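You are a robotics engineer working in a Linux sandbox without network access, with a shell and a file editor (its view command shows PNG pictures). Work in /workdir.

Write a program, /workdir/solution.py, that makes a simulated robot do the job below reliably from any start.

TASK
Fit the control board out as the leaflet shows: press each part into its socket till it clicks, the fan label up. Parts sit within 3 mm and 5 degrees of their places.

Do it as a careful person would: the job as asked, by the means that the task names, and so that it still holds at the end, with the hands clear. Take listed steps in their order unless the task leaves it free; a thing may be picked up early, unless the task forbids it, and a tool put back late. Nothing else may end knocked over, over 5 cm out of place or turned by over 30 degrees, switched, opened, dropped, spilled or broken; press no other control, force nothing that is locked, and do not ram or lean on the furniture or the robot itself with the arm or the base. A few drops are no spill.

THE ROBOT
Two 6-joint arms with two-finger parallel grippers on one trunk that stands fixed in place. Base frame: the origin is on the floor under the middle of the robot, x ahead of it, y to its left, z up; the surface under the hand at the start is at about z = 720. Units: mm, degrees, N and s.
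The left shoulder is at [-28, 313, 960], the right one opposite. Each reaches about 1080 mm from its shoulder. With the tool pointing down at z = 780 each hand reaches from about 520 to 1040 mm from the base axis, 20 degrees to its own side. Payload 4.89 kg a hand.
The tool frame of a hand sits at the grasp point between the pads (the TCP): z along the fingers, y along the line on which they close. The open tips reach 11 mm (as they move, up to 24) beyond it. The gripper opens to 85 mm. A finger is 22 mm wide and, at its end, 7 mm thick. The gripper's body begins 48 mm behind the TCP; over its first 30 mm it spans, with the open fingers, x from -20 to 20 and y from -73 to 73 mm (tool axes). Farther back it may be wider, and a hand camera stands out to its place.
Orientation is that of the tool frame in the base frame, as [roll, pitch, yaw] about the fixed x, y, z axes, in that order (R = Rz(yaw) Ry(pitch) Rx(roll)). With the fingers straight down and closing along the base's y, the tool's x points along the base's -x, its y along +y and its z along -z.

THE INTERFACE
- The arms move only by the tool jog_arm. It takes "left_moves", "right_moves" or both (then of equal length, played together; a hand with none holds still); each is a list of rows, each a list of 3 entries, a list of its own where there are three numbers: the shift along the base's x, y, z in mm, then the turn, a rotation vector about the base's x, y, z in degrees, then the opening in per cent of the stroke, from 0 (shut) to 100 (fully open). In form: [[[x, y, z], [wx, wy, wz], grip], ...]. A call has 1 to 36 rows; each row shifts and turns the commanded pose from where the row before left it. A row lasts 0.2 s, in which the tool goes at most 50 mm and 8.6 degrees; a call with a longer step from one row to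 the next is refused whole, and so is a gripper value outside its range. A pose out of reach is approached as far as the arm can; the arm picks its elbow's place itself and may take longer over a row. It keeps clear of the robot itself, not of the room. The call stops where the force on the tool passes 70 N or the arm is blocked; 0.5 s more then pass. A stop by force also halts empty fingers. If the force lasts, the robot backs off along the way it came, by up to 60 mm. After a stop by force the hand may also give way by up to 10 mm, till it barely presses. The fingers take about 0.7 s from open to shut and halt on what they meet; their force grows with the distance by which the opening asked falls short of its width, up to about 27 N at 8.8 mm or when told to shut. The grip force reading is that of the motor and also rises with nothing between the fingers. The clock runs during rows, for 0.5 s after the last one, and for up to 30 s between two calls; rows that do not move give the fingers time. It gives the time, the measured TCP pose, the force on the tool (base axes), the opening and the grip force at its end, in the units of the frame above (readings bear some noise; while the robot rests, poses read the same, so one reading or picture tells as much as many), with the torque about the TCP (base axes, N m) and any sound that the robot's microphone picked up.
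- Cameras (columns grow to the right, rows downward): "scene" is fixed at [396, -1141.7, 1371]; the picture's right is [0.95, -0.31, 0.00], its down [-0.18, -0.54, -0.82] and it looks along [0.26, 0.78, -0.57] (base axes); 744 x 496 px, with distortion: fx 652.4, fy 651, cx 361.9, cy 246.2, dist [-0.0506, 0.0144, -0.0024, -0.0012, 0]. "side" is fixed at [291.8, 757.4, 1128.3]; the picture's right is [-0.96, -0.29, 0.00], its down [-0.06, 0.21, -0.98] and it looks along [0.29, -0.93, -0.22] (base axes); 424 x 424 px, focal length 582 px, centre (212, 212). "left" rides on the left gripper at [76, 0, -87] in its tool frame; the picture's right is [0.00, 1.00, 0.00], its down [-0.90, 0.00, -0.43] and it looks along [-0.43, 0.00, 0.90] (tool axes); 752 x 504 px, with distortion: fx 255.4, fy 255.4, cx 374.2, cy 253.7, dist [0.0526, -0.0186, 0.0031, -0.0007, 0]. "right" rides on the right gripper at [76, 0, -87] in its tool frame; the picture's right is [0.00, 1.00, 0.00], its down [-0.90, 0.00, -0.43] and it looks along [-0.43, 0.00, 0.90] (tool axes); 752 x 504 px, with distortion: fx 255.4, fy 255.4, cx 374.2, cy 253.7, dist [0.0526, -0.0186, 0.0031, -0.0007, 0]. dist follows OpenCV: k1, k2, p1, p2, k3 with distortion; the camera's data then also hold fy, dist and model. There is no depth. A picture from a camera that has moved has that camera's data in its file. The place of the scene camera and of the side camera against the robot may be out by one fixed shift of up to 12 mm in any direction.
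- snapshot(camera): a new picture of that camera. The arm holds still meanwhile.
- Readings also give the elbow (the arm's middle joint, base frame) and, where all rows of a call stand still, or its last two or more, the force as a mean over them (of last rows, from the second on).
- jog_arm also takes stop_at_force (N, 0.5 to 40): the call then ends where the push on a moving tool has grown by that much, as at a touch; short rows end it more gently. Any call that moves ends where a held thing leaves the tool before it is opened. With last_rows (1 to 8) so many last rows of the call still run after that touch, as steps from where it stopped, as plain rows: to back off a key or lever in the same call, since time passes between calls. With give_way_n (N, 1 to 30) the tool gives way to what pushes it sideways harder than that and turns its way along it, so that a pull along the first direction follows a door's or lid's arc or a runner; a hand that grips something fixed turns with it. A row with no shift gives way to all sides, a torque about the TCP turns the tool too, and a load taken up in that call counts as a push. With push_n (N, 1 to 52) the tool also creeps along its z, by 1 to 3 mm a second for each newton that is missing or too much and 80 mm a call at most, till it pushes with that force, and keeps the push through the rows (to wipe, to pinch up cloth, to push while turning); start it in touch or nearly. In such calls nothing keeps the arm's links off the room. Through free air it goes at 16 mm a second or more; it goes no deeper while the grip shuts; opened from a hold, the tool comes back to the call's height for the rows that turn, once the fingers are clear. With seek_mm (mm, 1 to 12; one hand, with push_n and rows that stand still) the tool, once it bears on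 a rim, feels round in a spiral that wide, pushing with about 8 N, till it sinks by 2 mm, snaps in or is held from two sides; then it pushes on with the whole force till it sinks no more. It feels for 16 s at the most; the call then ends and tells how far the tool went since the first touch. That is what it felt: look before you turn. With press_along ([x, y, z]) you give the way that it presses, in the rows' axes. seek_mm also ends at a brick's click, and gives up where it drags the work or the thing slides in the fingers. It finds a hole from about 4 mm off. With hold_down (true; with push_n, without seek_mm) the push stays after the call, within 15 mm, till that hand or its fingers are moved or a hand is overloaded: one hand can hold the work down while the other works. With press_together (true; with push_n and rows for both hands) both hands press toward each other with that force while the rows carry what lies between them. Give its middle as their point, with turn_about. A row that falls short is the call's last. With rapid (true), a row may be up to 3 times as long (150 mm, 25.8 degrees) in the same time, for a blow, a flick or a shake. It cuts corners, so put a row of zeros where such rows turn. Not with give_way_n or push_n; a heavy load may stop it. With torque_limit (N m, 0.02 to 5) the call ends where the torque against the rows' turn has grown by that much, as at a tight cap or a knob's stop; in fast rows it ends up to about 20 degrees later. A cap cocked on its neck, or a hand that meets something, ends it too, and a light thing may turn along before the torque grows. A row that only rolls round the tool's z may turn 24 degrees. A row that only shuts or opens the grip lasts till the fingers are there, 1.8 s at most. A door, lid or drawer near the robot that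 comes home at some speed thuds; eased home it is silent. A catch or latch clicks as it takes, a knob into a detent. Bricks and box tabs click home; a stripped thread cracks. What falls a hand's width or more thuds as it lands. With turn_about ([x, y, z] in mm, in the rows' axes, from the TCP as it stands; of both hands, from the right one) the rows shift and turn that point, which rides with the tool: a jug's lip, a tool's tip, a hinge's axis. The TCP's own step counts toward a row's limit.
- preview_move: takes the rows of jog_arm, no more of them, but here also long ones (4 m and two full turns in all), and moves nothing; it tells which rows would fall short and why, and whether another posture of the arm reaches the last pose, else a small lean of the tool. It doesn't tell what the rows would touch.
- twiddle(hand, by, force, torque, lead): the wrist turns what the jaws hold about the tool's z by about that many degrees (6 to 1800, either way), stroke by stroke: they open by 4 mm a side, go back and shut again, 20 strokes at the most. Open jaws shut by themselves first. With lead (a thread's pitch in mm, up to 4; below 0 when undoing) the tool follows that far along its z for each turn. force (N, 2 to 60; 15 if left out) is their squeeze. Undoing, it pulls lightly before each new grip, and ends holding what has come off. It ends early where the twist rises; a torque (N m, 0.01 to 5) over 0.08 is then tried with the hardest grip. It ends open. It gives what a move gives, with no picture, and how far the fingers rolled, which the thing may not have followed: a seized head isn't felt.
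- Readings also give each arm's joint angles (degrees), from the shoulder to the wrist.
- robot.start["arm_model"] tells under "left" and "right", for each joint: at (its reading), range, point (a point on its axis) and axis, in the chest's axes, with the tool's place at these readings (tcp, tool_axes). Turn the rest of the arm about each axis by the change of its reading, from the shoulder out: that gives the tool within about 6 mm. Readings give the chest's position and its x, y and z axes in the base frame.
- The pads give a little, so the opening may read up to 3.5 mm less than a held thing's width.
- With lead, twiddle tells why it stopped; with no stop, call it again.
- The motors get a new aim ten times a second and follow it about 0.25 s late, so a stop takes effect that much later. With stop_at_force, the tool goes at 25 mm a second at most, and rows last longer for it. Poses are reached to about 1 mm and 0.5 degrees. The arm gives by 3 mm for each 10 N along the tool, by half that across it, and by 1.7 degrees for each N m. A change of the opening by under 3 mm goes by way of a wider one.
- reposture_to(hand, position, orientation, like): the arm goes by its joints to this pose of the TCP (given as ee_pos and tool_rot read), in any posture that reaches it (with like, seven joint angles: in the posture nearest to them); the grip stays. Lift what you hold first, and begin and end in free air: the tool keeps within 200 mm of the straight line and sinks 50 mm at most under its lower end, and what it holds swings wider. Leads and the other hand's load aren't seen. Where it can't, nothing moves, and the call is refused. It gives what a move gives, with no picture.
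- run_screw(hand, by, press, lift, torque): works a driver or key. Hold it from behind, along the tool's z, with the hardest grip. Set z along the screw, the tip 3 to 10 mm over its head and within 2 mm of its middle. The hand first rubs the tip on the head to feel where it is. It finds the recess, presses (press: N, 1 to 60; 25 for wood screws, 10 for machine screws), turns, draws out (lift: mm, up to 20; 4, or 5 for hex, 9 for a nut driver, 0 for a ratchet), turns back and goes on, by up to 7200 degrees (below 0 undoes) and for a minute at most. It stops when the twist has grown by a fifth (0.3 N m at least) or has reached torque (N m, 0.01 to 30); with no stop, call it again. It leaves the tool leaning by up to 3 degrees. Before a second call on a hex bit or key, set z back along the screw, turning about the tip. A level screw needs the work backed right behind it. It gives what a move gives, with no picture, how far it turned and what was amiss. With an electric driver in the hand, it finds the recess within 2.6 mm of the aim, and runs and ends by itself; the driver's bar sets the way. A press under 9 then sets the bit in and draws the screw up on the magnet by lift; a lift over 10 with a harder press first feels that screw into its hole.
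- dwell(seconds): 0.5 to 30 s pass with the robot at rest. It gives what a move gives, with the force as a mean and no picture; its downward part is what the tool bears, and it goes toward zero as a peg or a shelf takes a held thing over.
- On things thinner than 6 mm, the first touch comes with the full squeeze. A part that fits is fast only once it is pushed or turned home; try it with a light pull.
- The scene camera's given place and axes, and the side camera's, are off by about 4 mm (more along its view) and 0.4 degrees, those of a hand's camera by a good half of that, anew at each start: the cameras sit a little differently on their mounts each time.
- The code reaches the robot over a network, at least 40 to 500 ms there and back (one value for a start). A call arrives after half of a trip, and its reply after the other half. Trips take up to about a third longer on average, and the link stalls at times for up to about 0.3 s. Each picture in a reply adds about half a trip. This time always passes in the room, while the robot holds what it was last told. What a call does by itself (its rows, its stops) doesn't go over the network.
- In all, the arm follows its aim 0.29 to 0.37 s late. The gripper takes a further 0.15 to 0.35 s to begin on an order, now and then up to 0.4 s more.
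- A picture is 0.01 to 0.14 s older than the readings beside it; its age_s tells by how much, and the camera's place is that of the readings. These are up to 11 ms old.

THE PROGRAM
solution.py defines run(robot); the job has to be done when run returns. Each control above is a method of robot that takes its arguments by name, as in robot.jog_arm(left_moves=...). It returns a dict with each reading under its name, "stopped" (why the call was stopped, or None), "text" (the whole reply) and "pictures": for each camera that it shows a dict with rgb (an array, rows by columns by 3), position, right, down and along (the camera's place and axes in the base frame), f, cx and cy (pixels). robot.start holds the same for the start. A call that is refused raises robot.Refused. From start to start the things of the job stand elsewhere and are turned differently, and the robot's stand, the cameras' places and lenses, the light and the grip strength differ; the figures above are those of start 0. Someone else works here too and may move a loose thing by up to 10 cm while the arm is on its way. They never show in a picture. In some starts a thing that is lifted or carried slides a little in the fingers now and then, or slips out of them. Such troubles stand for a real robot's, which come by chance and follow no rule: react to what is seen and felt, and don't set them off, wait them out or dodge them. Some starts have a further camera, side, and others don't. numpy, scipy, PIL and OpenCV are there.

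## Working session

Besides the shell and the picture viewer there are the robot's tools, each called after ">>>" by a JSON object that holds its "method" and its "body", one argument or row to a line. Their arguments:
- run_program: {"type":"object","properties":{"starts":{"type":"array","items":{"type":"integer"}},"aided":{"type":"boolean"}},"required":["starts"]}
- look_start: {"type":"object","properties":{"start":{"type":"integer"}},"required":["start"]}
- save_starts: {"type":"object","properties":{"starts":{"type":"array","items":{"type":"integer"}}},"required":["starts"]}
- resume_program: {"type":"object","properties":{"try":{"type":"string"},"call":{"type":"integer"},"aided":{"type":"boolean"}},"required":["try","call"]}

Start 0 reads:
time_s: 0.0
left_ee_pos: [466.4, -86.5, 1058.3]
left_tool_rot: [180.0, 0.0, -180.0]
left_contact_force: [-0.8, 0.1, 0.1]
left_ft_torque: [-0.01, -0.01, 0.02]
left_grip_width: 85.3
left_grip_force: 0.0
left_joint angles: [39.4, 20.3, 0.0, 78.2, 98.6, 90.0, 39.4]
left_elbow: [169.9, 321.5, 1359.0]
right_ee_pos: [459.1, -558.5, 982.5]
right_tool_rot: [-180.0, 0.0, -179.9]
right_contact_force: [-0.8, 0.7, -0.6]
right_ft_torque: [-0.02, 0.0, 0.01]
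right_grip_width: 85.2
right_grip_force: 0.1
right_joint angles: [-37.7, -8.0, 0.0, 121.5, 113.5, 90.0, -37.7]
right_elbow: [15.2, -379.3, 1382.3]
chest position: [-0.0, -0.2, 960.1]
chest axes: [[1.0, 0.0004, 0.0], [-0.0004, 1.0, 0.0], [0.0, 0.0, 1.0]]
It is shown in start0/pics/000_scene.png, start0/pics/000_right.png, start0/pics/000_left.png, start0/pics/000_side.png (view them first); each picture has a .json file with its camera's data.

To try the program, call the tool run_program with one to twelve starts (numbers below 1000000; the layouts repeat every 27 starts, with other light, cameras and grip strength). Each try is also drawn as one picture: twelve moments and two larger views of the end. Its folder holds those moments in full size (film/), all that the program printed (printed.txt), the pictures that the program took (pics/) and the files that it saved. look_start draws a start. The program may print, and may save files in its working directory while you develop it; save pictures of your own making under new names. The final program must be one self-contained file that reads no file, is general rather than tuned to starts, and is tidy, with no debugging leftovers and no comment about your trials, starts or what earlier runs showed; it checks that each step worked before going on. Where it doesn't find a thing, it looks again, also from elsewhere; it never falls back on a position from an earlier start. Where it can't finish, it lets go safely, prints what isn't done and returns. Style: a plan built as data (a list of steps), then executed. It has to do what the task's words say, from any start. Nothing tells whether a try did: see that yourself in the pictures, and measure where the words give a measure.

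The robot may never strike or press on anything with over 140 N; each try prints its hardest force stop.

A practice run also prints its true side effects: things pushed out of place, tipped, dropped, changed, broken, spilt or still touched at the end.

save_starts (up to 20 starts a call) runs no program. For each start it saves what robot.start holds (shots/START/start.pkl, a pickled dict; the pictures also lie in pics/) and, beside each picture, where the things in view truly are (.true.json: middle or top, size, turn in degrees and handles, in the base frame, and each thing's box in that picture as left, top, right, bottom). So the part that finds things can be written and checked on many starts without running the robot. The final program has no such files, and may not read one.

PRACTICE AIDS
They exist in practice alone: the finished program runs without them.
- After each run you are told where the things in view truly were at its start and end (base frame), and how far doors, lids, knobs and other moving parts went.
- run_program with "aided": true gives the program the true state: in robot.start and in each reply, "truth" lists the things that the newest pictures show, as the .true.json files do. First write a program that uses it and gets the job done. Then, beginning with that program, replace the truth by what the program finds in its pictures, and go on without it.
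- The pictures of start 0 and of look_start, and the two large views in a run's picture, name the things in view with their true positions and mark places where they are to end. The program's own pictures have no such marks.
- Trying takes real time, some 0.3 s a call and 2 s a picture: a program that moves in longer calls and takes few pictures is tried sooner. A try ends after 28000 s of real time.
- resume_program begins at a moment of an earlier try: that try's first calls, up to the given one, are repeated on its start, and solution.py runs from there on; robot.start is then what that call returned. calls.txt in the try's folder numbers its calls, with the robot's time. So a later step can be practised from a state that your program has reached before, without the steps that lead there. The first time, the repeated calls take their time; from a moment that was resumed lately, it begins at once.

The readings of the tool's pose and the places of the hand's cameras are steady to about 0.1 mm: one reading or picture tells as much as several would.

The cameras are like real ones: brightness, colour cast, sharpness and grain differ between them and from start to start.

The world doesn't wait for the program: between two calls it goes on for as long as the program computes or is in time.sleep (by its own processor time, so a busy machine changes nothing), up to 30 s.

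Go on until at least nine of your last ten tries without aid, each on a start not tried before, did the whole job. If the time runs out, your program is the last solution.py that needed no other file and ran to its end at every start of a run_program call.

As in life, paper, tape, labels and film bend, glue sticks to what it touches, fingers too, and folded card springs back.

```bash
cd /workdir; ls -laR . | head -50; cat start0/pics/*.json; nproc; free -g; python3 -c "import cv2, scipy, numpy; print(cv2.__version__, scipy.__version__, numpy.__version__)"
```

```text
.:
total 16
drwxr-xr-x  4 agent agent 4096 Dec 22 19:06 .
drwxr-xr-x 22 root  root  4096 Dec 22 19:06 ..
drwxr-xr-x  2 agent agent 4096 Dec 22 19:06 pics
drwxr-xr-x  3 agent agent 4096 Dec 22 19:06 start0

./pics:
total 8
drwxr-xr-x 2 agent agent 4096 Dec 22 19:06 .
drwxr-xr-x 4 agent agent 4096 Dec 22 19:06 ..

./start0:
total 12
drwxr-xr-x 3 agent agent 4096 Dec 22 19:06 .
drwxr-xr-x 4 agent agent 4096 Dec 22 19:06 ..
drwxr-xr-x 2 agent agent 4096 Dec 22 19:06 pics

./start0/pics:
total 1624
drwxr-xr-x 2 agent agent   4096 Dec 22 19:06 .
drwxr-xr-x 3 agent agent   4096 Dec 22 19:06 ..
-rw-r--r-- 1 agent agent    274 Jan  1  1970 000_left.json
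-rw-r--r-- 1 agent agent 438860 Jan  1  1970 000_left.png
-rw-r--r-- 1 agent agent    273 Jan  1  1970 000_right.json
-rw-r--r-- 1 agent agent 417363 Jan  1  1970 000_right.png
-rw-r--r-- 1 agent agent    278 Jan  1  1970 000_scene.json
-rw-r--r-- 1 agent agent 514151 Jan  1  1970 000_scene.png
-rw-r--r-- 1 agent agent    197 Jan  1  1970 000_side.json
-rw-r--r-- 1 agent agent 261060 Jan  1  1970 000_side.png
{"position": [390.4, -86.2, 1144.7], "right": [-0.0003, 1.0, -0.0004], "down": [0.9022, 0.0003, 0.4312], "along": [0.4312, -0.0002, -0.9022], "f": 255.4, "cx": 374.2, "cy": 253.7, "fy": 255.4, "dist": [0.0526, -0.0186, 0.0031, -0.0007, 0], "model": "radial", "age_s": 0.026}{"position": [382.8, -558.9, 1069.1], "right": [-0.0008, 1.0, -0.0005], "down": [0.9025, 0.001, 0.4309], "along": [0.4309, -0.0001, -0.9025], "f": 255.4, "cx": 374.2, "cy": 253.7, "fy": 255.4, "dist": [0.0526, -0.0186, 0.0031, -0.0007, 0], "model": "radial", "age_s": 0.03}{"position": [396.0, -1141.7, 1371.0], "right": [0.9493, -0.3142, 0.0], "down": [-0.1788, -0.5403, -0.8223], "along": [0.2584, 0.7806, -0.5691], "f": 652.4, "cx": 361.9, "cy": 246.2, "fy": 651.0, "dist": [-0.0506, 0.0144, -0.0024, -0.0012, 0], "model": "radial", "age_s": 0.114}{"position": [291.8, 757.4, 1128.3], "right": [-0.9558, -0.2942, 0.0], "down": [-0.0639, 0.2076, -0.9761], "along": [0.2872, -0.9329, -0.2172], "f": 582.5, "cx": 212.0, "cy": 212.0, "age_s": 0.105}2
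               total        used        free      shared  buff/cache   available
Mem:               3           0           3           0           0           3
Swap:              0           0           0
4.12.0 1.16.1 2.3.5
```

View /workdir/start0/pics/000_scene.png

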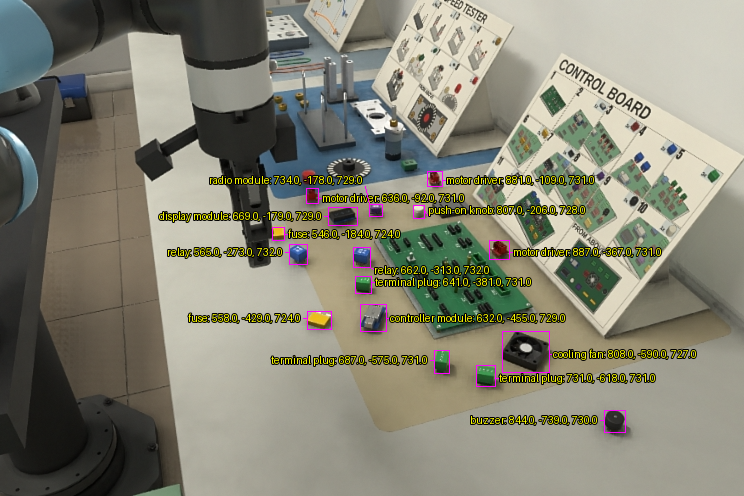

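View /workdir/start0/pics/000_right.png

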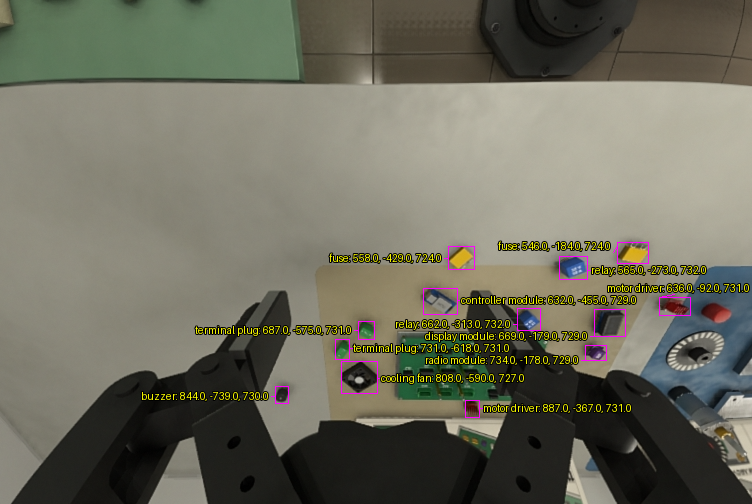

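View /workdir/start0/pics/000_left.png

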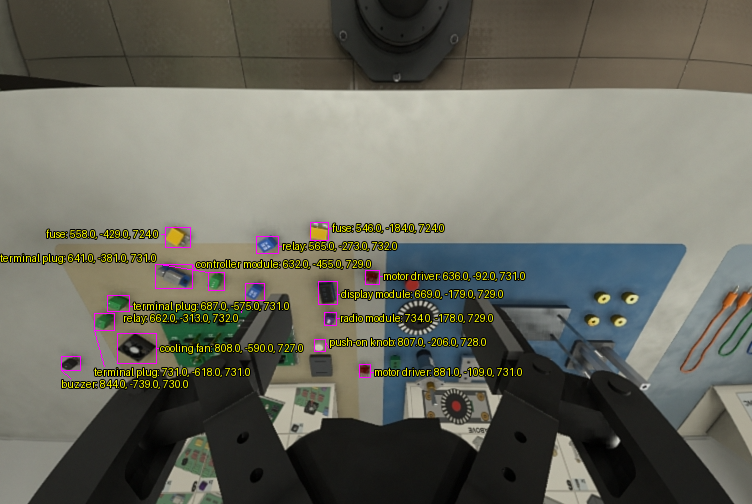

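View /workdir/start0/pics/000_side.png

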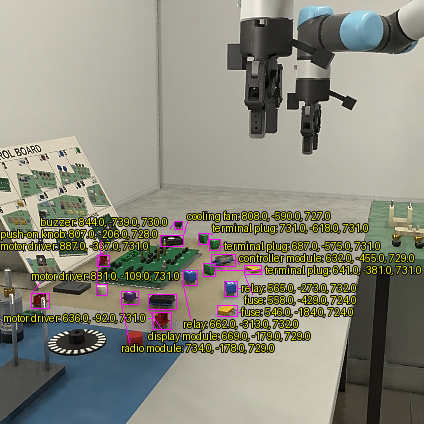

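>>> {"method": "save_starts", "body": {
  "starts": [0,1,2,3,4,5,6,7,8,9,10,11,12,13,14,15,16,17,18,19]
}}

```text
shots/0: start.pkl, pics/000_scene.true.json, pics/000_right.true.json, pics/000_left.true.json, pics/000_side.true.json
shots/1: start.pkl, pics/000_scene.true.json, pics/000_right.true.json, pics/000_left.true.json, pics/000_side.true.json
shots/2: start.pkl, pics/000_scene.true.json, pics/000_right.true.json, pics/000_left.true.json, pics/000_side.true.json
shots/3: start.pkl, pics/000_scene.true.json, pics/000_right.true.json, pics/000_left.true.json, pics/000_side.true.json
shots/4: start.pkl, pics/000_scene.true.json, pics/000_right.true.json, pics/000_left.true.json, pics/000_side.true.json
shots/5: start.pkl, pics/000_scene.true.json, pics/000_right.true.json, pics/000_left.true.json, pics/000_side.true.json
shots/6: start.pkl, pics/000_scene.true.json, pics/000_right.true.json, pics/000_left.true.json, pics/000_side.true.json
shots/7: start.pkl, pics/000_scene.true.json, pics/000_right.true.json, pics/000_left.true.json, pics/000_side.true.json
shots/8: start.pkl, pics/000_scene.true.json, pics/000_right.true.json, pics/000_left.true.json, pics/000_side.true.json
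shots/9: start.pkl, pics/000_scene.true.json, pics/000_right.true.json, pics/000_left.true.json, pics/000_side.true.json
shots/10: start.pkl, pics/000_scene.true.json, pics/000_right.true.json, pics/000_left.true.json, pics/000_side.true.json
shots/11: start.pkl, pics/000_scene.true.json, pics/000_right.true.json, pics/000_left.true.json, pics/000_side.true.json
shots/12: start.pkl, pics/000_scene.true.json, pics/000_right.true.json, pics/000_left.true.json, pics/000_side.true.json
shots/13: start.pkl, pics/000_scene.true.json, pics/000_right.true.json, pics/000_left.true.json, pics/000_side.true.json
shots/14: start.pkl, pics/000_scene.true.json, pics/000_right.true.json, pics/000_left.true.json, pics/000_side.true.json
shots/15: start.pkl, pics/000_scene.true.json, pics/000_right.true.json, pics/000_left.true.json, pics/000_side.true.json
shots/16: start.pkl, pics/000_scene.true.json, pics/000_right.true.json, pics/000_left.true.json, pics/000_side.true.json
shots/17: start.pkl, pics/000_scene.true.json, pics/000_right.true.json, pics/000_left.true.json, pics/000_side.true.json
shots/18: start.pkl, pics/000_scene.true.json, pics/000_right.true.json, pics/000_left.true.json, pics/000_side.true.json
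shots/19: start.pkl, pics/000_scene.true.json, pics/000_right.true.json, pics/000_left.true.json, pics/000_side.true.json
```

>>> {"method": "look_start", "body": {
  "start": 1
}}

```text
time_s: 0.0
left_ee_pos: [469.4, -67.3, 1074.8]
left_tool_rot: [180.0, 0.0, -180.0]
left_contact_force: [0.2, -0.3, -0.3]
left_ft_torque: [0.0, -0.03, -0.03]
left_grip_width: 85.2
left_grip_force: 0.0
left_joint angles: [37.8, 18.2, 0.0, 78.6, 96.9, 90.0, 37.8]
left_elbow: [161.1, 332.0, 1366.8]
right_ee_pos: [448.6, -552.8, 1069.5]
right_tool_rot: [180.0, 0.1, 180.0]
right_contact_force: [0.3, 0.2, -0.6]
right_ft_torque: [-0.01, -0.02, -0.03]
right_grip_width: 85.2
right_grip_force: 0.0
right_joint angles: [-38.0, -13.5, 0.0, 112.6, 99.2, 90.0, -38.0]
right_elbow: [-11.7, -350.9, 1375.4]
chest position: [-0.0, -0.1, 960.0]
chest axes: [[1.0, 0.0004, 0.0], [-0.0004, 1.0, 0.0], [0.0, 0.0, 1.0]]
pictures: runs/002_start1/pics/000_scene.png, runs/002_start1/pics/000_right.png, runs/002_start1/pics/000_left.png, runs/002_start1/pics/000_side.png
```

```bash
cd /workdir; ls -R shots/0 runs; cat shots/0/pics/000_scene.true.json; python3 -c "
import pickle
d=pickle.load(open('shots/0/start.pkl','rb'))
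for k,v in d.items():
    if k=='pictures':
        for c,p in v.items(): print(c,{a:(b if a!='rgb' else b.shape) for a,b in p.items()})
    else: print(k,v)
"
```

```text
runs:
002_start1

runs/002_start1:
pics

runs/002_start1/pics:
000_left.json
000_left.png
000_right.json
000_right.png
000_scene.json
000_scene.png
000_side.json
000_side.png

shots/0:
pics
start.pkl

shots/0/pics:
000_left.json
000_left.png
000_left.true.json
000_right.json
000_right.png
000_right.true.json
000_scene.json
000_scene.png
000_scene.true.json
000_side.json
000_side.png
000_side.true.json
{"time_s": 0.0, "things": [{"name": "controller module", "centre": [632.0, -455.0, 729.0], "size": [51.0, 26.0, 19.0], "yaw": 55.0, "tilt": 0, "foot_top_z": [720.0, 739.0], "box": [360, 304, 386, 331]}, {"name": "motor driver", "centre": [636.0, -92.0, 731.0], "size": [24.0, 22.0, 23.0], "yaw": 78.0, "tilt": 0, "foot_top_z": [720.0, 743.0], "box": [306, 188, 318, 203]}, {"name": "motor driver", "centre": [881.0, -109.0, 731.0], "size": [24.0, 22.0, 23.0], "yaw": 84.0, "tilt": 0, "foot_top_z": [720.0, 743.0], "box": [427, 171, 442, 186]}, {"name": "motor driver", "centre": [887.0, -367.0, 731.0], "size": [24.0, 22.0, 23.0], "yaw": -78.0, "tilt": 0, "foot_top_z": [720.0, 743.0], "box": [489, 240, 509, 259]}, {"name": "relay", "centre": [565.0, -273.0, 732.0], "size": [24.0, 19.0, 25.0], "yaw": 118.0, "tilt": 0, "foot_top_z": [720.0, 745.0], "box": [289, 244, 307, 264]}, {"name": "relay", "centre": [662.0, -313.0, 732.0], "size": [24.0, 19.0, 25.0], "yaw": -38.0, "tilt": 0, "foot_top_z": [720.0, 745.0], "box": [353, 247, 370, 267]}, {"name": "terminal plug", "centre": [731.0, -618.0, 731.0], "size": [22.0, 16.0, 22.0], "yaw": 147.0, "tilt": 0, "foot_top_z": [720.0, 742.0], "box": [476, 365, 495, 386]}, {"name":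 "terminal plug", "centre": [641.0, -381.0, 731.0], "size": [22.0, 16.0, 22.0], "yaw": -29.0, "tilt": 0, "foot_top_z": [720.0, 742.0], "box": [355, 276, 371, 293]}, {"name": "terminal plug", "centre": [687.0, -575.0, 731.0], "size": [22.0, 16.0, 22.0], "yaw": -123.0, "tilt": 0, "foot_top_z": [720.0, 742.0], "box": [434, 350, 449, 373]}, {"name": "fuse", "centre": [558.0, -429.0, 724.0], "size": [29.0, 9.0, 28.0], "yaw": -42.0, "tilt": 90, "foot_top_z": [720.0, 729.0], "box": [307, 311, 331, 329]}, {"name": "fuse", "centre": [546.0, -184.0, 724.0], "size": [29.0, 9.0, 28.0], "yaw": 78.0, "tilt": 90, "foot_top_z": [720.0, 729.0], "box": [272, 227, 284, 240]}, {"name": "display module", "centre": [669.0, -179.0, 729.0], "size": [44.0, 30.0, 19.0], "yaw": -174.0, "tilt": 0, "foot_top_z": [720.0, 739.0], "box": [328, 207, 357, 225]}, {"name": "radio module", "centre": [734.0, -178.0, 729.0], "size": [24.0, 20.0, 19.0], "yaw": 164.0, "tilt": 0, "foot_top_z": [720.0, 739.0], "box": [369, 204, 382, 216]}, {"name": "buzzer", "centre": [844.0, -739.0, 730.0], "size": [22.0, 22.0, 21.0], "yaw": 137.0, "tilt": 0, "foot_top_z": [720.0, 741.0], "box": [604, 410, 625, 432]}, {"name": "push-on knob", "centre": [807.0, -206.0, 728.0], "size": [20.0, 20.0, 17.0], "yaw": 45.0, "tilt": 0, "foot_top_z": [720.0, 737.0], "box": [413, 205, 424, 218]}, {"name": "cooling fan", "centre": [808.0, -590.0, 727.0], "size": [50.0, 50.0, 14.0], "yaw": -141.0, "tilt": 0, "foot_top_z": [720.0, 734.0], "box": [502, 331, 549, 372]}]}stopped None
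text time_s: 0.0
left_ee_pos: [466.4, -86.5, 1058.3]
left_tool_rot: [180.0, 0.0, -180.0]
left_contact_force: [-0.8, 0.1, 0.1]
left_ft_torque: [-0.01, -0.01, 0.02]
left_grip_width: 85.3
left_grip_force: 0.0
left_joint angles: [39.4, 20.3, 0.0, 78.2, 98.6, 90.0, 39.4]
left_elbow: [169.9, 321.5, 1359.0]
right_ee_pos: [459.1, -558.5, 982.5]
right_tool_rot: [-180.0, 0.0, -179.9]
right_contact_force: [-0.8, 0.7, -0.6]
right_ft_torque: [-0.02, 0.0, 0.01]
right_grip_width: 85.2
right_grip_force: 0.1
right_joint angles: [-37.7, -8.0, 0.0, 121.5, 113.5, 90.0, -37.7]
right_elbow: [15.2, -379.3, 1382.3]
chest position: [-0.0, -0.2, 960.1]
chest axes: [[1.0, 0.0004, 0.0], [-0.0004, 1.0, 0.0], [0.0, 0.0, 1.0]]
time_s 0.0
left_ee_pos [466.4, -86.5, 1058.3]
left_tool_rot [180.0, 0.0, -180.0]
left_contact_force [-0.8, 0.1, 0.1]
left_ft_torque [-0.01, -0.01, 0.02]
left_grip_width 85.3
left_grip_force 0.0
left_joint angles [39.4, 20.3, 0.0, 78.2, 98.6, 90.0, 39.4]
left_elbow [169.9, 321.5, 1359.0]
right_ee_pos [459.1, -558.5, 982.5]
right_tool_rot [-180.0, 0.0, -179.9]
right_contact_force [-0.8, 0.7, -0.6]
right_ft_torque [-0.02, 0.0, 0.01]
right_grip_width 85.2
right_grip_force 0.1
right_joint angles [-37.7, -8.0, 0.0, 121.5, 113.5, 90.0, -37.7]
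right_elbow [15.2, -379.3, 1382.3]
chest position [-0.0, -0.2, 960.1]
chest axes [[1.0, 0.0004, 0.0], [-0.0004, 1.0, 0.0], [0.0, 0.0, 1.0]]
scene {'position': array([  396. , -1141.7,  1371. ]), 'right': array([ 0.9493, -0.3142,  0.    ]), 'down': array([-0.1788, -0.5403, -0.8223]), 'along': array([ 0.2584,  0.7806, -0.5691]), 'f': 652.4, 'cx': 361.9, 'cy': 246.2, 'fy': 651.0, 'dist': array([-0.0506,  0.0144, -0.0024, -0.0012,  0.    ]), 'model': 'radial', 'age_s': 0.114, 'rgb': (496, 744, 3)}
right {'position': array([ 382.8, -558.9, 1069.1]), 'right': array([-8.e-04,  1.e+00, -5.e-04]), 'down': array([0.9025, 0.001 , 0.4309]), 'along': array([ 4.309e-01, -1.000e-04, -9.025e-01]), 'f': 255.4, 'cx': 374.2, 'cy': 253.7, 'fy': 255.4, 'dist': array([ 0.0526, -0.0186,  0.0031, -0.0007,  0.    ]), 'model': 'radial', 'age_s': 0.03, 'rgb': (504, 752, 3)}
left {'position': array([ 390.4,  -86.2, 1144.7]), 'right': array([-3.e-04,  1.e+00, -4.e-04]), 'down': array([9.022e-01, 3.000e-04, 4.312e-01]), 'along': array([ 4.312e-01, -2.000e-04, -9.022e-01]), 'f': 255.4, 'cx': 374.2, 'cy': 253.7, 'fy': 255.4, 'dist': array([ 0.0526, -0.0186,  0.0031, -0.0007,  0.    ]), 'model': 'radial', 'age_s': 0.026, 'rgb': (504, 752, 3)}
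side {'position': array([ 291.8,  757.4, 1128.3]), 'right': array([-0.9558, -0.2942,  0.    ]), 'down': array([-0.0639,  0.2076, -0.9761]), 'along': array([ 0.2872, -0.9329, -0.2172]), 'f': 582.5, 'cx': 212.0, 'cy': 212.0, 'age_s': 0.105, 'rgb': (424, 424, 3)}
arm_model {'left': {'at': [39.37, 20.34, 0.0, 78.2, 98.55, 90.02, 39.39], 'range': [[-170.0, 170.0], [-95.0, 112.0], [0.0, 0.0], [2.0, 164.0], [-66.0, 273.0], [-170.0, 170.0], [-175.0, 175.0]], 'point': [[60.0, 420.0, 0.0], [-27.5, 313.3, 0.0], [-27.5, 313.3, 0.0], [169.8, 320.9, 398.5], [469.4, 75.0, 340.3], [388.9, -23.2, 340.3], [466.2, -86.6, 240.3]], 'axis': [[0.0, 0.0, -1.0], [0.6344, 0.773, 0.0], [0.0, 0.0, 0.0], [0.6344, 0.773, 0.0], [-0.6344, -0.773, 0.0], [0.773, -0.6344, 0.0001], [-0.0003, -0.0002, 1.0]], 'slides': [False, False, False, False, False, False, False], 'tcp': [466.3, -86.6, 98.2], 'tool_axes': [[-1.0, -0.0003, -0.0003], [-0.0003, 1.0, 0.0002], [0.0003, 0.0002, -1.0]]}, 'right': {'at': [-37.66, -7.96, 0.0, 121.46, 113.5, 89.99, -37.69], 'range': [[-170.0, 170.0], [-95.0, 112.0], [0.0, 0.0], [2.0, 164.0], [-66.0, 273.0], [-170.0, 170.0], [-175.0, 175.0]], 'point': [[60.0, -420.0, 0.0], [144.3, -310.8, 0.0], [144.3, -310.8, 0.0], [17.7, -378.5, 420.9], [302.3, -598.1, 264.6], [379.9, -497.6, 264.6], [459.0, -558.7, 164.6]], 'axis': [[0.0, 0.0, 1.0], [0.611, 0.7917, 0.0], [0.0, 0.0, 0.0], [0.611, 0.7917, 0.0], [-0.611, -0.7917, 0.0], [-0.7917, 0.611, 0.0], [0.0001, 0.0001, -1.0]], 'slides': [False, False, False, False, False, False, False], 'tcp': [459.0, -558.6, 22.6], 'tool_axes': [[-1.0, -0.0005, -0.0001], [-0.0005, 1.0, 0.0001], [0.0001, 0.0001, -1.0]]}}
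```

View /workdir/runs/002_start1/pics/000_scene.png

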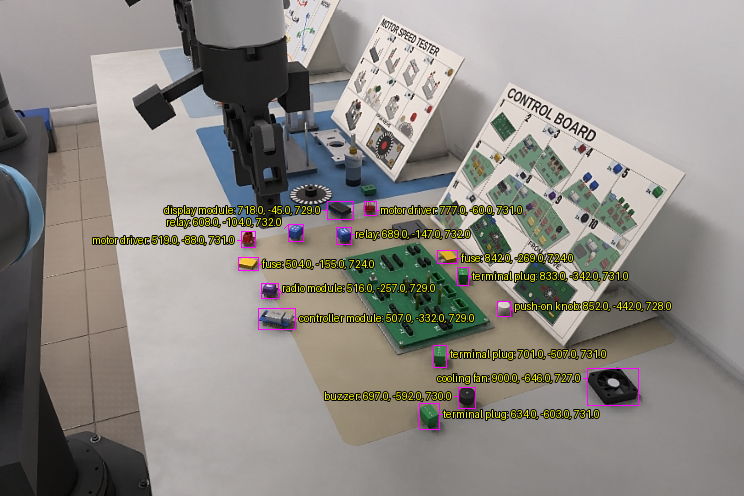

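>>> {"method": "save_starts", "body": {
  "starts": [20,21,22,23,24,25,26]
}}

```text
shots/20: start.pkl, pics/000_scene.true.json, pics/000_right.true.json, pics/000_left.true.json, pics/000_side.true.json
shots/21: start.pkl, pics/000_scene.true.json, pics/000_right.true.json, pics/000_left.true.json, pics/000_side.true.json
shots/22: start.pkl, pics/000_scene.true.json, pics/000_right.true.json, pics/000_left.true.json, pics/000_side.true.json
shots/23: start.pkl, pics/000_scene.true.json, pics/000_right.true.json, pics/000_left.true.json, pics/000_side.true.json
shots/24: start.pkl, pics/000_scene.true.json, pics/000_right.true.json, pics/000_left.true.json, pics/000_side.true.json
shots/25: start.pkl, pics/000_scene.true.json, pics/000_right.true.json, pics/000_left.true.json, pics/000_side.true.json
shots/26: start.pkl, pics/000_scene.true.json, pics/000_right.true.json, pics/000_left.true.json, pics/000_side.true.json
```

```bash
cd /workdir; cat > survey.py <<'E'
import json,glob,pickle,collections
for s in range(27):
    th={}
    for f in glob.glob(f'shots/{s}/pics/*.true.json'):
        for t in json.load(open(f))['things']:
            th[(t['name'],tuple(t['centre']))]=t
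    c=collections.Counter(k[0] for k in th)
    d=pickle.load(open(f'shots/{s}/start.pkl','rb'))
    xs=[k[1][0] for k in th]; ys=[k[1][1] for k in th]
    print(s,list(d['pictures']),len(th),{k[:5]:v for k,v in sorted(c.items())},min(xs),max(xs),min(ys),max(ys), set(t['foot_top_z'][0] for t in th.values()), d['left_ee_pos'],d['right_ee_pos'])
    print('    ',sorted(set((t['name'][:6],tuple(t['size']),t['tilt']) for t in th.values())))
E
python3 survey.py
```

```text
0 ['scene', 'right', 'left', 'side'] 16 {'buzze': 1, 'contr': 1, 'cooli': 1, 'displ': 1, 'fuse': 2, 'motor': 3, 'push-': 1, 'radio': 1, 'relay': 2, 'termi': 3} 546.0 887.0 -739.0 -92.0 {720.0} [466.4, -86.5, 1058.3] [459.1, -558.5, 982.5]
     [('buzzer', (22.0, 22.0, 21.0), 0), ('contro', (51.0, 26.0, 19.0), 0), ('coolin', (50.0, 50.0, 14.0), 0), ('displa', (44.0, 30.0, 19.0), 0), ('fuse', (29.0, 9.0, 28.0), 90), ('motor ', (24.0, 22.0, 23.0), 0), ('push-o', (20.0, 20.0, 17.0), 0), ('radio ', (24.0, 20.0, 19.0), 0), ('relay', (24.0, 19.0, 25.0), 0), ('termin', (22.0, 16.0, 22.0), 0)]
1 ['scene', 'right', 'left', 'side'] 16 {'buzze': 1, 'contr': 1, 'cooli': 1, 'displ': 1, 'fuse': 2, 'motor': 3, 'push-': 1, 'radio': 1, 'relay': 2, 'termi': 3} 504.0 961.0 -646.0 -45.0 {720.0} [469.4, -67.3, 1074.8] [448.6, -552.8, 1069.5]
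     [('buzzer', (22.0, 22.0, 21.0), 0), ('contro', (51.0, 26.0, 19.0), 0), ('coolin', (50.0, 50.0, 14.0), 0), ('displa', (44.0, 30.0, 19.0), 0), ('fuse', (29.0, 9.0, 28.0), 90), ('motor ', (24.0, 22.0, 23.0), 0), ('push-o', (20.0, 20.0, 17.0), 0), ('radio ', (24.0, 20.0, 19.0), 0), ('relay', (24.0, 19.0, 25.0), 0), ('termin', (22.0, 16.0, 22.0), 0)]
2 ['scene', 'right', 'left', 'side'] 16 {'buzze': 1, 'contr': 1, 'cooli': 1, 'displ': 1, 'fuse': 2, 'motor': 3, 'push-': 1, 'radio': 1, 'relay': 2, 'termi': 3} 520.0 851.0 -739.0 -149.0 {720.0} [560.3, -10.0, 1038.4] [447.8, -556.7, 1046.4]
     [('buzzer', (22.0, 22.0, 21.0), 0), ('contro', (51.0, 26.0, 19.0), 0), ('coolin', (50.0, 50.0, 14.0), 0), ('displa', (44.0, 30.0, 19.0), 0), ('fuse', (29.0, 9.0, 28.0), 90), ('motor ', (24.0, 22.0, 23.0), 0), ('push-o', (20.0, 20.0, 17.0), 0), ('radio ', (24.0, 20.0, 19.0), 0), ('relay', (24.0, 19.0, 25.0), 0), ('termin', (22.0, 16.0, 22.0), 0)]
3 ['scene', 'right', 'left', 'side'] 16 {'buzze': 1, 'contr': 1, 'cooli': 1, 'displ': 1, 'fuse': 2, 'motor': 3, 'push-': 1, 'radio': 1, 'relay': 2, 'termi': 3} 496.0 840.0 -621.0 -72.0 {720.0} [465.1, -92.5, 1051.5] [450.7, -593.8, 1076.5]
     [('buzzer', (22.0, 22.0, 21.0), 0), ('contro', (51.0, 26.0, 19.0), 0), ('coolin', (50.0, 50.0, 14.0), 0), ('displa', (44.0, 30.0, 19.0), 0), ('fuse', (29.0, 9.0, 28.0), 90), ('fuse', (29.0, 9.0, 28.0), 98), ('motor ', (24.0, 22.0, 23.0), 0), ('push-o', (20.0, 20.0, 17.0), 0), ('radio ', (24.0, 20.0, 19.0), 0), ('relay', (24.0, 19.0, 25.0), 0), ('termin', (22.0, 16.0, 22.0), 0)]
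4 ['scene', 'right', 'left', 'side'] 16 {'buzze': 1, 'contr': 1, 'cooli': 1, 'displ': 1, 'fuse': 2, 'motor': 3, 'push-': 1, 'radio': 1, 'relay': 2, 'termi': 3} 512.0 860.0 -688.0 -185.0 {720.0} [466.4, -87.2, 1053.4] [489.0, -533.3, 1062.1]
     [('buzzer', (22.0, 22.0, 21.0), 0), ('contro', (51.0, 26.0, 19.0), 0), ('coolin', (50.0, 50.0, 14.0), 0), ('displa', (44.0, 30.0, 19.0), 0), ('fuse', (29.0, 9.0, 28.0), 90), ('motor ', (24.0, 22.0, 23.0), 0), ('push-o', (20.0, 20.0, 17.0), 0), ('radio ', (24.0, 20.0, 19.0), 0), ('relay', (24.0, 19.0, 25.0), 0), ('termin', (22.0, 16.0, 22.0), 0)]
5 ['scene', 'right', 'left', 'side'] 16 {'buzze': 1, 'contr': 1, 'cooli': 1, 'displ': 1, 'fuse': 2, 'motor': 3, 'push-': 1, 'radio': 1, 'relay': 2, 'termi': 3} 398.0 778.0 -617.0 -31.0 {720.0} [559.8, -28.3, 1034.6] [457.4, -642.4, 1020.8]
     [('buzzer', (22.0, 22.0, 21.0), 0), ('contro', (51.0, 26.0, 19.0), 0), ('coolin', (50.0, 50.0, 14.0), 0), ('displa', (44.0, 30.0, 19.0), 0), ('fuse', (29.0, 9.0, 28.0), 90), ('motor ', (24.0, 22.0, 23.0), 0), ('push-o', (20.0, 20.0, 17.0), 0), ('radio ', (24.0, 20.0, 19.0), 0), ('relay', (24.0, 19.0, 25.0), 0), ('termin', (22.0, 16.0, 22.0), 0)]
6 ['scene', 'right', 'left', 'side'] 16 {'buzze': 1, 'contr': 1, 'cooli': 1, 'displ': 1, 'fuse': 2, 'motor': 3, 'push-': 1, 'radio': 1, 'relay': 2, 'termi': 3} 280.0 745.0 -816.0 -302.0 {720.0} [469.9, -65.1, 989.5] [431.0, -485.8, 1037.3]
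     [('buzzer', (22.0, 22.0, 21.0), 0), ('contro', (51.0, 26.0, 19.0), 0), ('coolin', (50.0, 50.0, 14.0), 0), ('displa', (44.0, 30.0, 19.0), 0), ('fuse', (29.0, 9.0, 28.0), 90), ('motor ', (24.0, 22.0, 23.0), 0), ('push-o', (20.0, 20.0, 17.0), 0), ('radio ', (24.0, 20.0, 19.0), 0), ('relay', (24.0, 19.0, 25.0), 0), ('termin', (22.0, 16.0, 22.0), 0)]
7 ['scene', 'right', 'left', 'side'] 16 {'buzze': 1, 'contr': 1, 'cooli': 1, 'displ': 1, 'fuse': 2, 'motor': 3, 'push-': 1, 'radio': 1, 'relay': 2, 'termi': 3} 457.0 843.0 -623.0 -128.0 {720.0} [558.3, -49.8, 1052.3] [420.0, -458.6, 1041.9]
     [('buzzer', (22.0, 22.0, 21.0), 0), ('contro', (51.0, 26.0, 19.0), 0), ('coolin', (50.0, 50.0, 14.0), 0), ('displa', (44.0, 30.0, 19.0), 0), ('fuse', (29.0, 9.0, 28.0), 90), ('motor ', (24.0, 22.0, 23.0), 0), ('push-o', (20.0, 20.0, 17.0), 0), ('radio ', (24.0, 20.0, 19.0), 0), ('relay', (24.0, 19.0, 25.0), 0), ('termin', (22.0, 16.0, 22.0), 0)]
8 ['scene', 'right', 'left', 'side'] 16 {'buzze': 1, 'contr': 1, 'cooli': 1, 'displ': 1, 'fuse': 2, 'motor': 3, 'push-': 1, 'radio': 1, 'relay': 2, 'termi': 3} 600.0 965.0 -674.0 -38.0 {720.0} [559.8, -28.7, 1069.8] [523.3, -568.2, 1044.7]
     [('buzzer', (22.0, 22.0, 21.0), 0), ('contro', (51.0, 26.0, 19.0), 0), ('coolin', (50.0, 50.0, 14.0), 0), ('displa', (44.0, 30.0, 19.0), 0), ('fuse', (29.0, 9.0, 28.0), 90), ('motor ', (24.0, 22.0, 23.0), 0), ('push-o', (20.0, 20.0, 17.0), 0), ('radio ', (24.0, 20.0, 19.0), 0), ('relay', (24.0, 19.0, 25.0), 0), ('termin', (22.0, 16.0, 22.0), 0)]
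9 ['scene', 'right', 'left', 'side'] 16 {'buzze': 1, 'contr': 1, 'cooli': 1, 'displ': 1, 'fuse': 2, 'motor': 3, 'push-': 1, 'radio': 1, 'relay': 2, 'termi': 3} 456.0 825.0 -672.0 -139.0 {720.0} [559.1, -38.6, 1040.8] [461.0, -585.8, 1053.0]
     [('buzzer', (22.0, 22.0, 21.0), 0), ('contro', (51.0, 26.0, 19.0), 0), ('coolin', (50.0, 50.0, 14.0), 0), ('displa', (44.0, 30.0, 19.0), 0), ('fuse', (29.0, 9.0, 28.0), 90), ('motor ', (24.0, 22.0, 23.0), 0), ('push-o', (20.0, 20.0, 17.0), 0), ('radio ', (24.0, 20.0, 19.0), 0), ('relay', (24.0, 19.0, 25.0), 0), ('termin', (22.0, 16.0, 22.0), 0)]
10 ['scene', 'right', 'left', 'side'] 16 {'buzze': 1, 'contr': 1, 'cooli': 1, 'displ': 1, 'fuse': 2, 'motor': 3, 'push-': 1, 'radio': 1, 'relay': 2, 'termi': 3} 471.0 853.0 -669.0 -73.0 {720.0} [560.2, -15.1, 1029.2] [496.6, -471.9, 1026.1]
     [('buzzer', (22.0, 22.0, 21.0), 0), ('contro', (51.0, 26.0, 19.0), 0), ('coolin', (50.0, 50.0, 14.0), 0), ('displa', (44.0, 30.0, 19.0), 0), ('fuse', (29.0, 9.0, 28.0), 90), ('motor ', (24.0, 22.0, 23.0), 0), ('push-o', (20.0, 20.0, 17.0), 0), ('radio ', (24.0, 20.0, 19.0), 0), ('relay', (24.0, 19.0, 25.0), 0), ('termin', (22.0, 16.0, 22.0), 0)]
11 ['scene', 'right', 'left', 'side'] 16 {'buzze': 1, 'contr': 1, 'cooli': 1, 'displ': 1, 'fuse': 2, 'motor': 3, 'push-': 1, 'radio': 1, 'relay': 2, 'termi': 3} 514.0 868.0 -612.0 -29.0 {720.0} [559.4, 35.9, 1076.1] [481.3, -474.5, 1012.5]
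     [('buzzer', (22.0, 22.0, 21.0), 0), ('contro', (51.0, 26.0, 19.0), 0), ('coolin', (50.0, 50.0, 14.0), 0), ('displa', (44.0, 30.0, 19.0), 0), ('fuse', (29.0, 9.0, 28.0), 90), ('motor ', (24.0, 22.0, 23.0), 0), ('push-o', (20.0, 20.0, 17.0), 0), ('radio ', (24.0, 20.0, 19.0), 0), ('relay', (24.0, 19.0, 25.0), 0), ('termin', (22.0, 16.0, 22.0), 0)]
12 ['scene', 'right', 'left', 'side'] 16 {'buzze': 1, 'contr': 1, 'cooli': 1, 'displ': 1, 'fuse': 2, 'motor': 3, 'push-': 1, 'radio': 1, 'relay': 2, 'termi': 3} 455.0 911.0 -690.0 -76.0 {720.0} [467.6, -77.9, 1067.7] [432.4, -582.9, 1069.8]
     [('buzzer', (22.0, 22.0, 21.0), 0), ('contro', (51.0, 26.0, 19.0), 0), ('coolin', (50.0, 50.0, 14.0), 0), ('displa', (44.0, 30.0, 19.0), 0), ('fuse', (29.0, 9.0, 28.0), 90), ('fuse', (29.0, 9.0, 28.0), 93), ('motor ', (24.0, 22.0, 23.0), 0), ('push-o', (20.0, 20.0, 17.0), 0), ('radio ', (24.0, 20.0, 19.0), 0), ('relay', (24.0, 19.0, 25.0), 0), ('termin', (22.0, 16.0, 22.0), 0)]
13 ['scene', 'right', 'left', 'side'] 16 {'buzze': 1, 'contr': 1, 'cooli': 1, 'displ': 1, 'fuse': 2, 'motor': 3, 'push-': 1, 'radio': 1, 'relay': 2, 'termi': 3} 566.0 822.0 -708.0 -137.0 {720.0} [559.2, -36.2, 1025.7] [377.7, -498.4, 1074.1]
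     [('buzzer', (22.0, 22.0, 21.0), 0), ('contro', (51.0, 26.0, 19.0), 0), ('coolin', (50.0, 50.0, 14.0), 0), ('displa', (44.0, 30.0, 19.0), 0), ('fuse', (29.0, 9.0, 28.0), 90), ('motor ', (24.0, 22.0, 23.0), 0), ('push-o', (20.0, 20.0, 17.0), 0), ('radio ', (24.0, 20.0, 19.0), 0), ('relay', (24.0, 19.0, 25.0), 0), ('termin', (22.0, 16.0, 22.0), 0)]
14 ['scene', 'right', 'left', 'side'] 16 {'buzze': 1, 'contr': 1, 'cooli': 1, 'displ': 1, 'fuse': 2, 'motor': 3, 'push-': 1, 'radio': 1, 'relay': 2, 'termi': 3} 630.0 991.0 -704.0 -64.0 {720.0} [558.8, 44.2, 1043.3] [398.7, -459.8, 1041.7]
     [('buzzer', (22.0, 22.0, 21.0), 0), ('contro', (51.0, 26.0, 19.0), 0), ('coolin', (50.0, 50.0, 14.0), 0), ('displa', (44.0, 30.0, 19.0), 0), ('fuse', (29.0, 9.0, 28.0), 90), ('motor ', (24.0, 22.0, 23.0), 0), ('push-o', (20.0, 20.0, 17.0), 0), ('radio ', (24.0, 20.0, 19.0), 0), ('relay', (24.0, 19.0, 25.0), 0), ('termin', (22.0, 16.0, 22.0), 0)]
15 ['scene', 'right', 'left', 'side'] 16 {'buzze': 1, 'contr': 1, 'cooli': 1, 'displ': 1, 'fuse': 2, 'motor': 3, 'push-': 1, 'radio': 1, 'relay': 2, 'termi': 3} 481.0 853.0 -628.0 -64.0 {720.0} [560.4, -13.6, 1084.8] [521.3, -568.9, 1085.4]
     [('buzzer', (22.0, 22.0, 21.0), 0), ('contro', (51.0, 26.0, 19.0), 0), ('coolin', (50.0, 50.0, 14.0), 0), ('displa', (44.0, 30.0, 19.0), 0), ('fuse', (29.0, 9.0, 28.0), 90), ('motor ', (24.0, 22.0, 23.0), 0), ('push-o', (20.0, 20.0, 17.0), 0), ('radio ', (24.0, 20.0, 19.0), 0), ('relay', (24.0, 19.0, 25.0), 0), ('termin', (22.0, 16.0, 22.0), 0)]
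16 ['scene', 'right', 'left', 'side'] 16 {'buzze': 1, 'contr': 1, 'cooli': 1, 'displ': 1, 'fuse': 2, 'motor': 3, 'push-': 1, 'radio': 1, 'relay': 2, 'termi': 3} 464.0 887.0 -667.0 -86.0 {720.0} [555.8, -72.5, 1065.3] [403.8, -465.1, 1017.5]
     [('buzzer', (22.0, 22.0, 21.0), 0), ('contro', (51.0, 26.0, 19.0), 0), ('coolin', (50.0, 50.0, 14.0), 0), ('displa', (44.0, 30.0, 19.0), 0), ('fuse', (29.0, 9.0, 28.0), 90), ('motor ', (24.0, 22.0, 23.0), 0), ('push-o', (20.0, 20.0, 17.0), 0), ('radio ', (24.0, 20.0, 19.0), 0), ('relay', (24.0, 19.0, 25.0), 0), ('termin', (22.0, 16.0, 22.0), 0)]
17 ['scene', 'right', 'left', 'side'] 16 {'buzze': 1, 'contr': 1, 'cooli': 1, 'displ': 1, 'fuse': 2, 'motor': 3, 'push-': 1, 'radio': 1, 'relay': 2, 'termi': 3} 460.0 833.0 -560.0 -43.0 {720.0} [560.0, -22.3, 1062.1] [434.3, -478.9, 1036.4]
     [('buzzer', (22.0, 22.0, 21.0), 0), ('contro', (51.0, 26.0, 19.0), 0), ('coolin', (50.0, 50.0, 14.0), 0), ('displa', (44.0, 30.0, 19.0), 0), ('fuse', (29.0, 9.0, 28.0), 90), ('motor ', (24.0, 22.0, 23.0), 0), ('push-o', (20.0, 20.0, 17.0), 0), ('radio ', (24.0, 20.0, 19.0), 0), ('relay', (24.0, 19.0, 25.0), 0), ('termin', (22.0, 16.0, 22.0), 0)]
18 ['scene', 'right', 'left', 'side'] 16 {'buzze': 1, 'contr': 1, 'cooli': 1, 'displ': 1, 'fuse': 2, 'motor': 3, 'push-': 1, 'radio': 1, 'relay': 2, 'termi': 3} 453.0 830.0 -732.0 -146.0 {720.0} [468.1, -74.9, 1007.2] [430.4, -512.6, 1042.0]
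     [('buzzer', (22.0, 22.0, 21.0), 0), ('contro', (51.0, 26.0, 19.0), 0), ('coolin', (50.0, 50.0, 14.0), 0), ('displa', (44.0, 30.0, 19.0), 0), ('fuse', (29.0, 9.0, 28.0), 90), ('motor ', (24.0, 22.0, 23.0), 0), ('push-o', (20.0, 20.0, 17.0), 0), ('radio ', (24.0, 20.0, 19.0), 0), ('relay', (24.0, 19.0, 25.0), 0), ('termin', (22.0, 16.0, 22.0), 0)]
19 ['scene', 'right', 'left', 'side'] 16 {'buzze': 1, 'contr': 1, 'cooli': 1, 'displ': 1, 'fuse': 2, 'motor': 3, 'push-': 1, 'radio': 1, 'relay': 2, 'termi': 3} 512.0 865.0 -711.0 -124.0 {720.0} [560.6, -7.3, 1071.6] [386.3, -589.4, 1013.6]
     [('buzzer', (22.0, 22.0, 21.0), 0), ('contro', (51.0, 26.0, 19.0), 0), ('coolin', (50.0, 50.0, 14.0), 0), ('displa', (44.0, 30.0, 19.0), 0), ('fuse', (29.0, 9.0, 28.0), 90), ('motor ', (24.0, 22.0, 23.0), 0), ('push-o', (20.0, 20.0, 17.0), 0), ('radio ', (24.0, 20.0, 19.0), 0), ('relay', (24.0, 19.0, 25.0), 0), ('termin', (22.0, 16.0, 22.0), 0)]
20 ['scene', 'right', 'left', 'side'] 16 {'buzze': 1, 'contr': 1, 'cooli': 1, 'displ': 1, 'fuse': 2, 'motor': 3, 'push-': 1, 'radio': 1, 'relay': 2, 'termi': 3} 596.0 947.0 -600.0 -42.0 {720.0} [560.5, 1.8, 996.0] [638.7, -485.9, 1025.0]
     [('buzzer', (22.0, 22.0, 21.0), 0), ('contro', (51.0, 26.0, 19.0), 0), ('coolin', (50.0, 50.0, 14.0), 0), ('displa', (44.0, 30.0, 19.0), 0), ('fuse', (29.0, 9.0, 28.0), 90), ('motor ', (24.0, 22.0, 23.0), 0), ('push-o', (20.0, 20.0, 17.0), 0), ('radio ', (24.0, 20.0, 19.0), 0), ('relay', (24.0, 19.0, 25.0), 0), ('termin', (22.0, 16.0, 22.0), 0)]
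21 ['scene', 'right', 'left', 'side'] 16 {'buzze': 1, 'contr': 1, 'cooli': 1, 'displ': 1, 'fuse': 2, 'motor': 3, 'push-': 1, 'radio': 1, 'relay': 2, 'termi': 3} 496.0 933.0 -642.0 -87.0 {720.0} [558.4, -47.2, 1076.8] [374.6, -564.6, 980.3]
     [('buzzer', (22.0, 22.0, 21.0), 0), ('contro', (51.0, 26.0, 19.0), 0), ('coolin', (50.0, 50.0, 14.0), 0), ('displa', (44.0, 30.0, 19.0), 0), ('fuse', (29.0, 9.0, 28.0), 90), ('motor ', (24.0, 22.0, 23.0), 0), ('push-o', (20.0, 20.0, 17.0), 0), ('radio ', (24.0, 20.0, 19.0), 0), ('relay', (24.0, 19.0, 25.0), 0), ('termin', (22.0, 16.0, 22.0), 0)]
22 ['scene', 'right', 'left', 'side'] 16 {'buzze': 1, 'contr': 1, 'cooli': 1, 'displ': 1, 'fuse': 2, 'motor': 3, 'push-': 1, 'radio': 1, 'relay': 2, 'termi': 3} 535.0 896.0 -664.0 -125.0 {720.0} [560.3, -5.0, 1041.4] [363.5, -535.8, 1073.0]
     [('buzzer', (22.0, 22.0, 21.0), 0), ('contro', (51.0, 26.0, 19.0), 0), ('coolin', (50.0, 50.0, 14.0), 0), ('displa', (44.0, 30.0, 19.0), 0), ('fuse', (29.0, 9.0, 28.0), 90), ('motor ', (24.0, 22.0, 23.0), 0), ('push-o', (20.0, 20.0, 17.0), 0), ('radio ', (24.0, 20.0, 19.0), 0), ('relay', (24.0, 19.0, 25.0), 0), ('termin', (22.0, 16.0, 22.0), 0)]
23 ['scene', 'right', 'left', 'side'] 16 {'buzze': 1, 'contr': 1, 'cooli': 1, 'displ': 1, 'fuse': 2, 'motor': 3, 'push-': 1, 'radio': 1, 'relay': 2, 'termi': 3} 453.0 823.0 -729.0 -173.0 {720.0} [473.0, -35.9, 1010.4] [460.8, -545.7, 1033.3]
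     [('buzzer', (22.0, 22.0, 21.0), 0), ('contro', (51.0, 26.0, 19.0), 0), ('coolin', (50.0, 50.0, 14.0), 0), ('displa', (44.0, 30.0, 19.0), 0), ('fuse', (29.0, 9.0, 28.0), 90), ('motor ', (24.0, 22.0, 23.0), 0), ('push-o', (20.0, 20.0, 17.0), 0), ('radio ', (24.0, 20.0, 19.0), 0), ('relay', (24.0, 19.0, 25.0), 0), ('termin', (22.0, 16.0, 22.0), 0)]
24 ['scene', 'right', 'left', 'side'] 16 {'buzze': 1, 'contr': 1, 'cooli': 1, 'displ': 1, 'fuse': 2, 'motor': 3, 'push-': 1, 'radio': 1, 'relay': 2, 'termi': 3} 468.0 864.0 -538.0 -27.0 {720.0} [560.3, -17.9, 1084.6] [512.6, -480.6, 1049.5]
     [('buzzer', (22.0, 22.0, 21.0), 0), ('contro', (51.0, 26.0, 19.0), 0), ('coolin', (50.0, 50.0, 14.0), 0), ('displa', (44.0, 30.0, 19.0), 0), ('fuse', (29.0, 9.0, 28.0), 90), ('motor ', (24.0, 22.0, 23.0), 0), ('push-o', (20.0, 20.0, 17.0), 0), ('radio ', (24.0, 20.0, 19.0), 0), ('relay', (24.0, 19.0, 25.0), 0), ('termin', (22.0, 16.0, 22.0), 0)]
25 ['scene', 'right', 'left', 'side'] 16 {'buzze': 1, 'contr': 1, 'cooli': 1, 'displ': 1, 'fuse': 2, 'motor': 3, 'push-': 1, 'radio': 1, 'relay': 2, 'termi': 3} 482.0 898.0 -682.0 -79.0 {720.0} [560.0, -26.2, 1056.8] [528.1, -565.3, 1014.0]
     [('buzzer', (22.0, 22.0, 21.0), 0), ('contro', (51.0, 26.0, 19.0), 0), ('coolin', (50.0, 50.0, 14.0), 0), ('displa', (44.0, 30.0, 19.0), 0), ('fuse', (29.0, 9.0, 28.0), 90), ('motor ', (24.0, 22.0, 23.0), 0), ('push-o', (20.0, 20.0, 17.0), 0), ('radio ', (24.0, 20.0, 19.0), 0), ('relay', (24.0, 19.0, 25.0), 0), ('termin', (22.0, 16.0, 22.0), 0)]
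26 ['scene', 'right', 'left', 'side'] 16 {'buzze': 1, 'contr': 1, 'cooli': 1, 'displ': 1, 'fuse': 2, 'motor': 3, 'push-': 1, 'radio': 1, 'relay': 2, 'termi': 3} 480.0 898.0 -700.0 -131.0 {720.0} [553.8, -87.3, 989.1] [446.4, -469.9, 1002.5]
     [('buzzer', (22.0, 22.0, 21.0), 0), ('contro', (51.0, 26.0, 19.0), 0), ('coolin', (50.0, 50.0, 14.0), 0), ('displa', (44.0, 30.0, 19.0), 0), ('fuse', (29.0, 9.0, 28.0), 90), ('motor ', (24.0, 22.0, 23.0), 0), ('push-o', (20.0, 20.0, 17.0), 0), ('radio ', (24.0, 20.0, 19.0), 0), ('relay', (24.0, 19.0, 25.0), 0), ('termin', (22.0, 16.0, 22.0), 0)]
```

```bash
cd /workdir; cat > mont.py <<'E'
import cv2,numpy as np,sys
ims=[cv2.imread(f'shots/{s}/pics/000_scene.png') for s in range(27)]
for k in range(3):
    rows=[np.hstack([cv2.putText(cv2.resize(ims[k*9+r*3+c],(620,413),interpolation=cv2.INTER_AREA),str(k*9+r*3+c),(5,25),0,0.8,(0,0,255),2) for c in range(3)]) for r in range(3)]
    cv2.imwrite(f'pics/mont{k}.png',np.vstack(rows))
im=ims[0][40:420,330:744]
cv2.imwrite('pics/z0.png',cv2.resize(im,None,fx=3.5,fy=3.5,interpolation=cv2.INTER_CUBIC))
E
python3 mont.py
```

```text
(no output)
```

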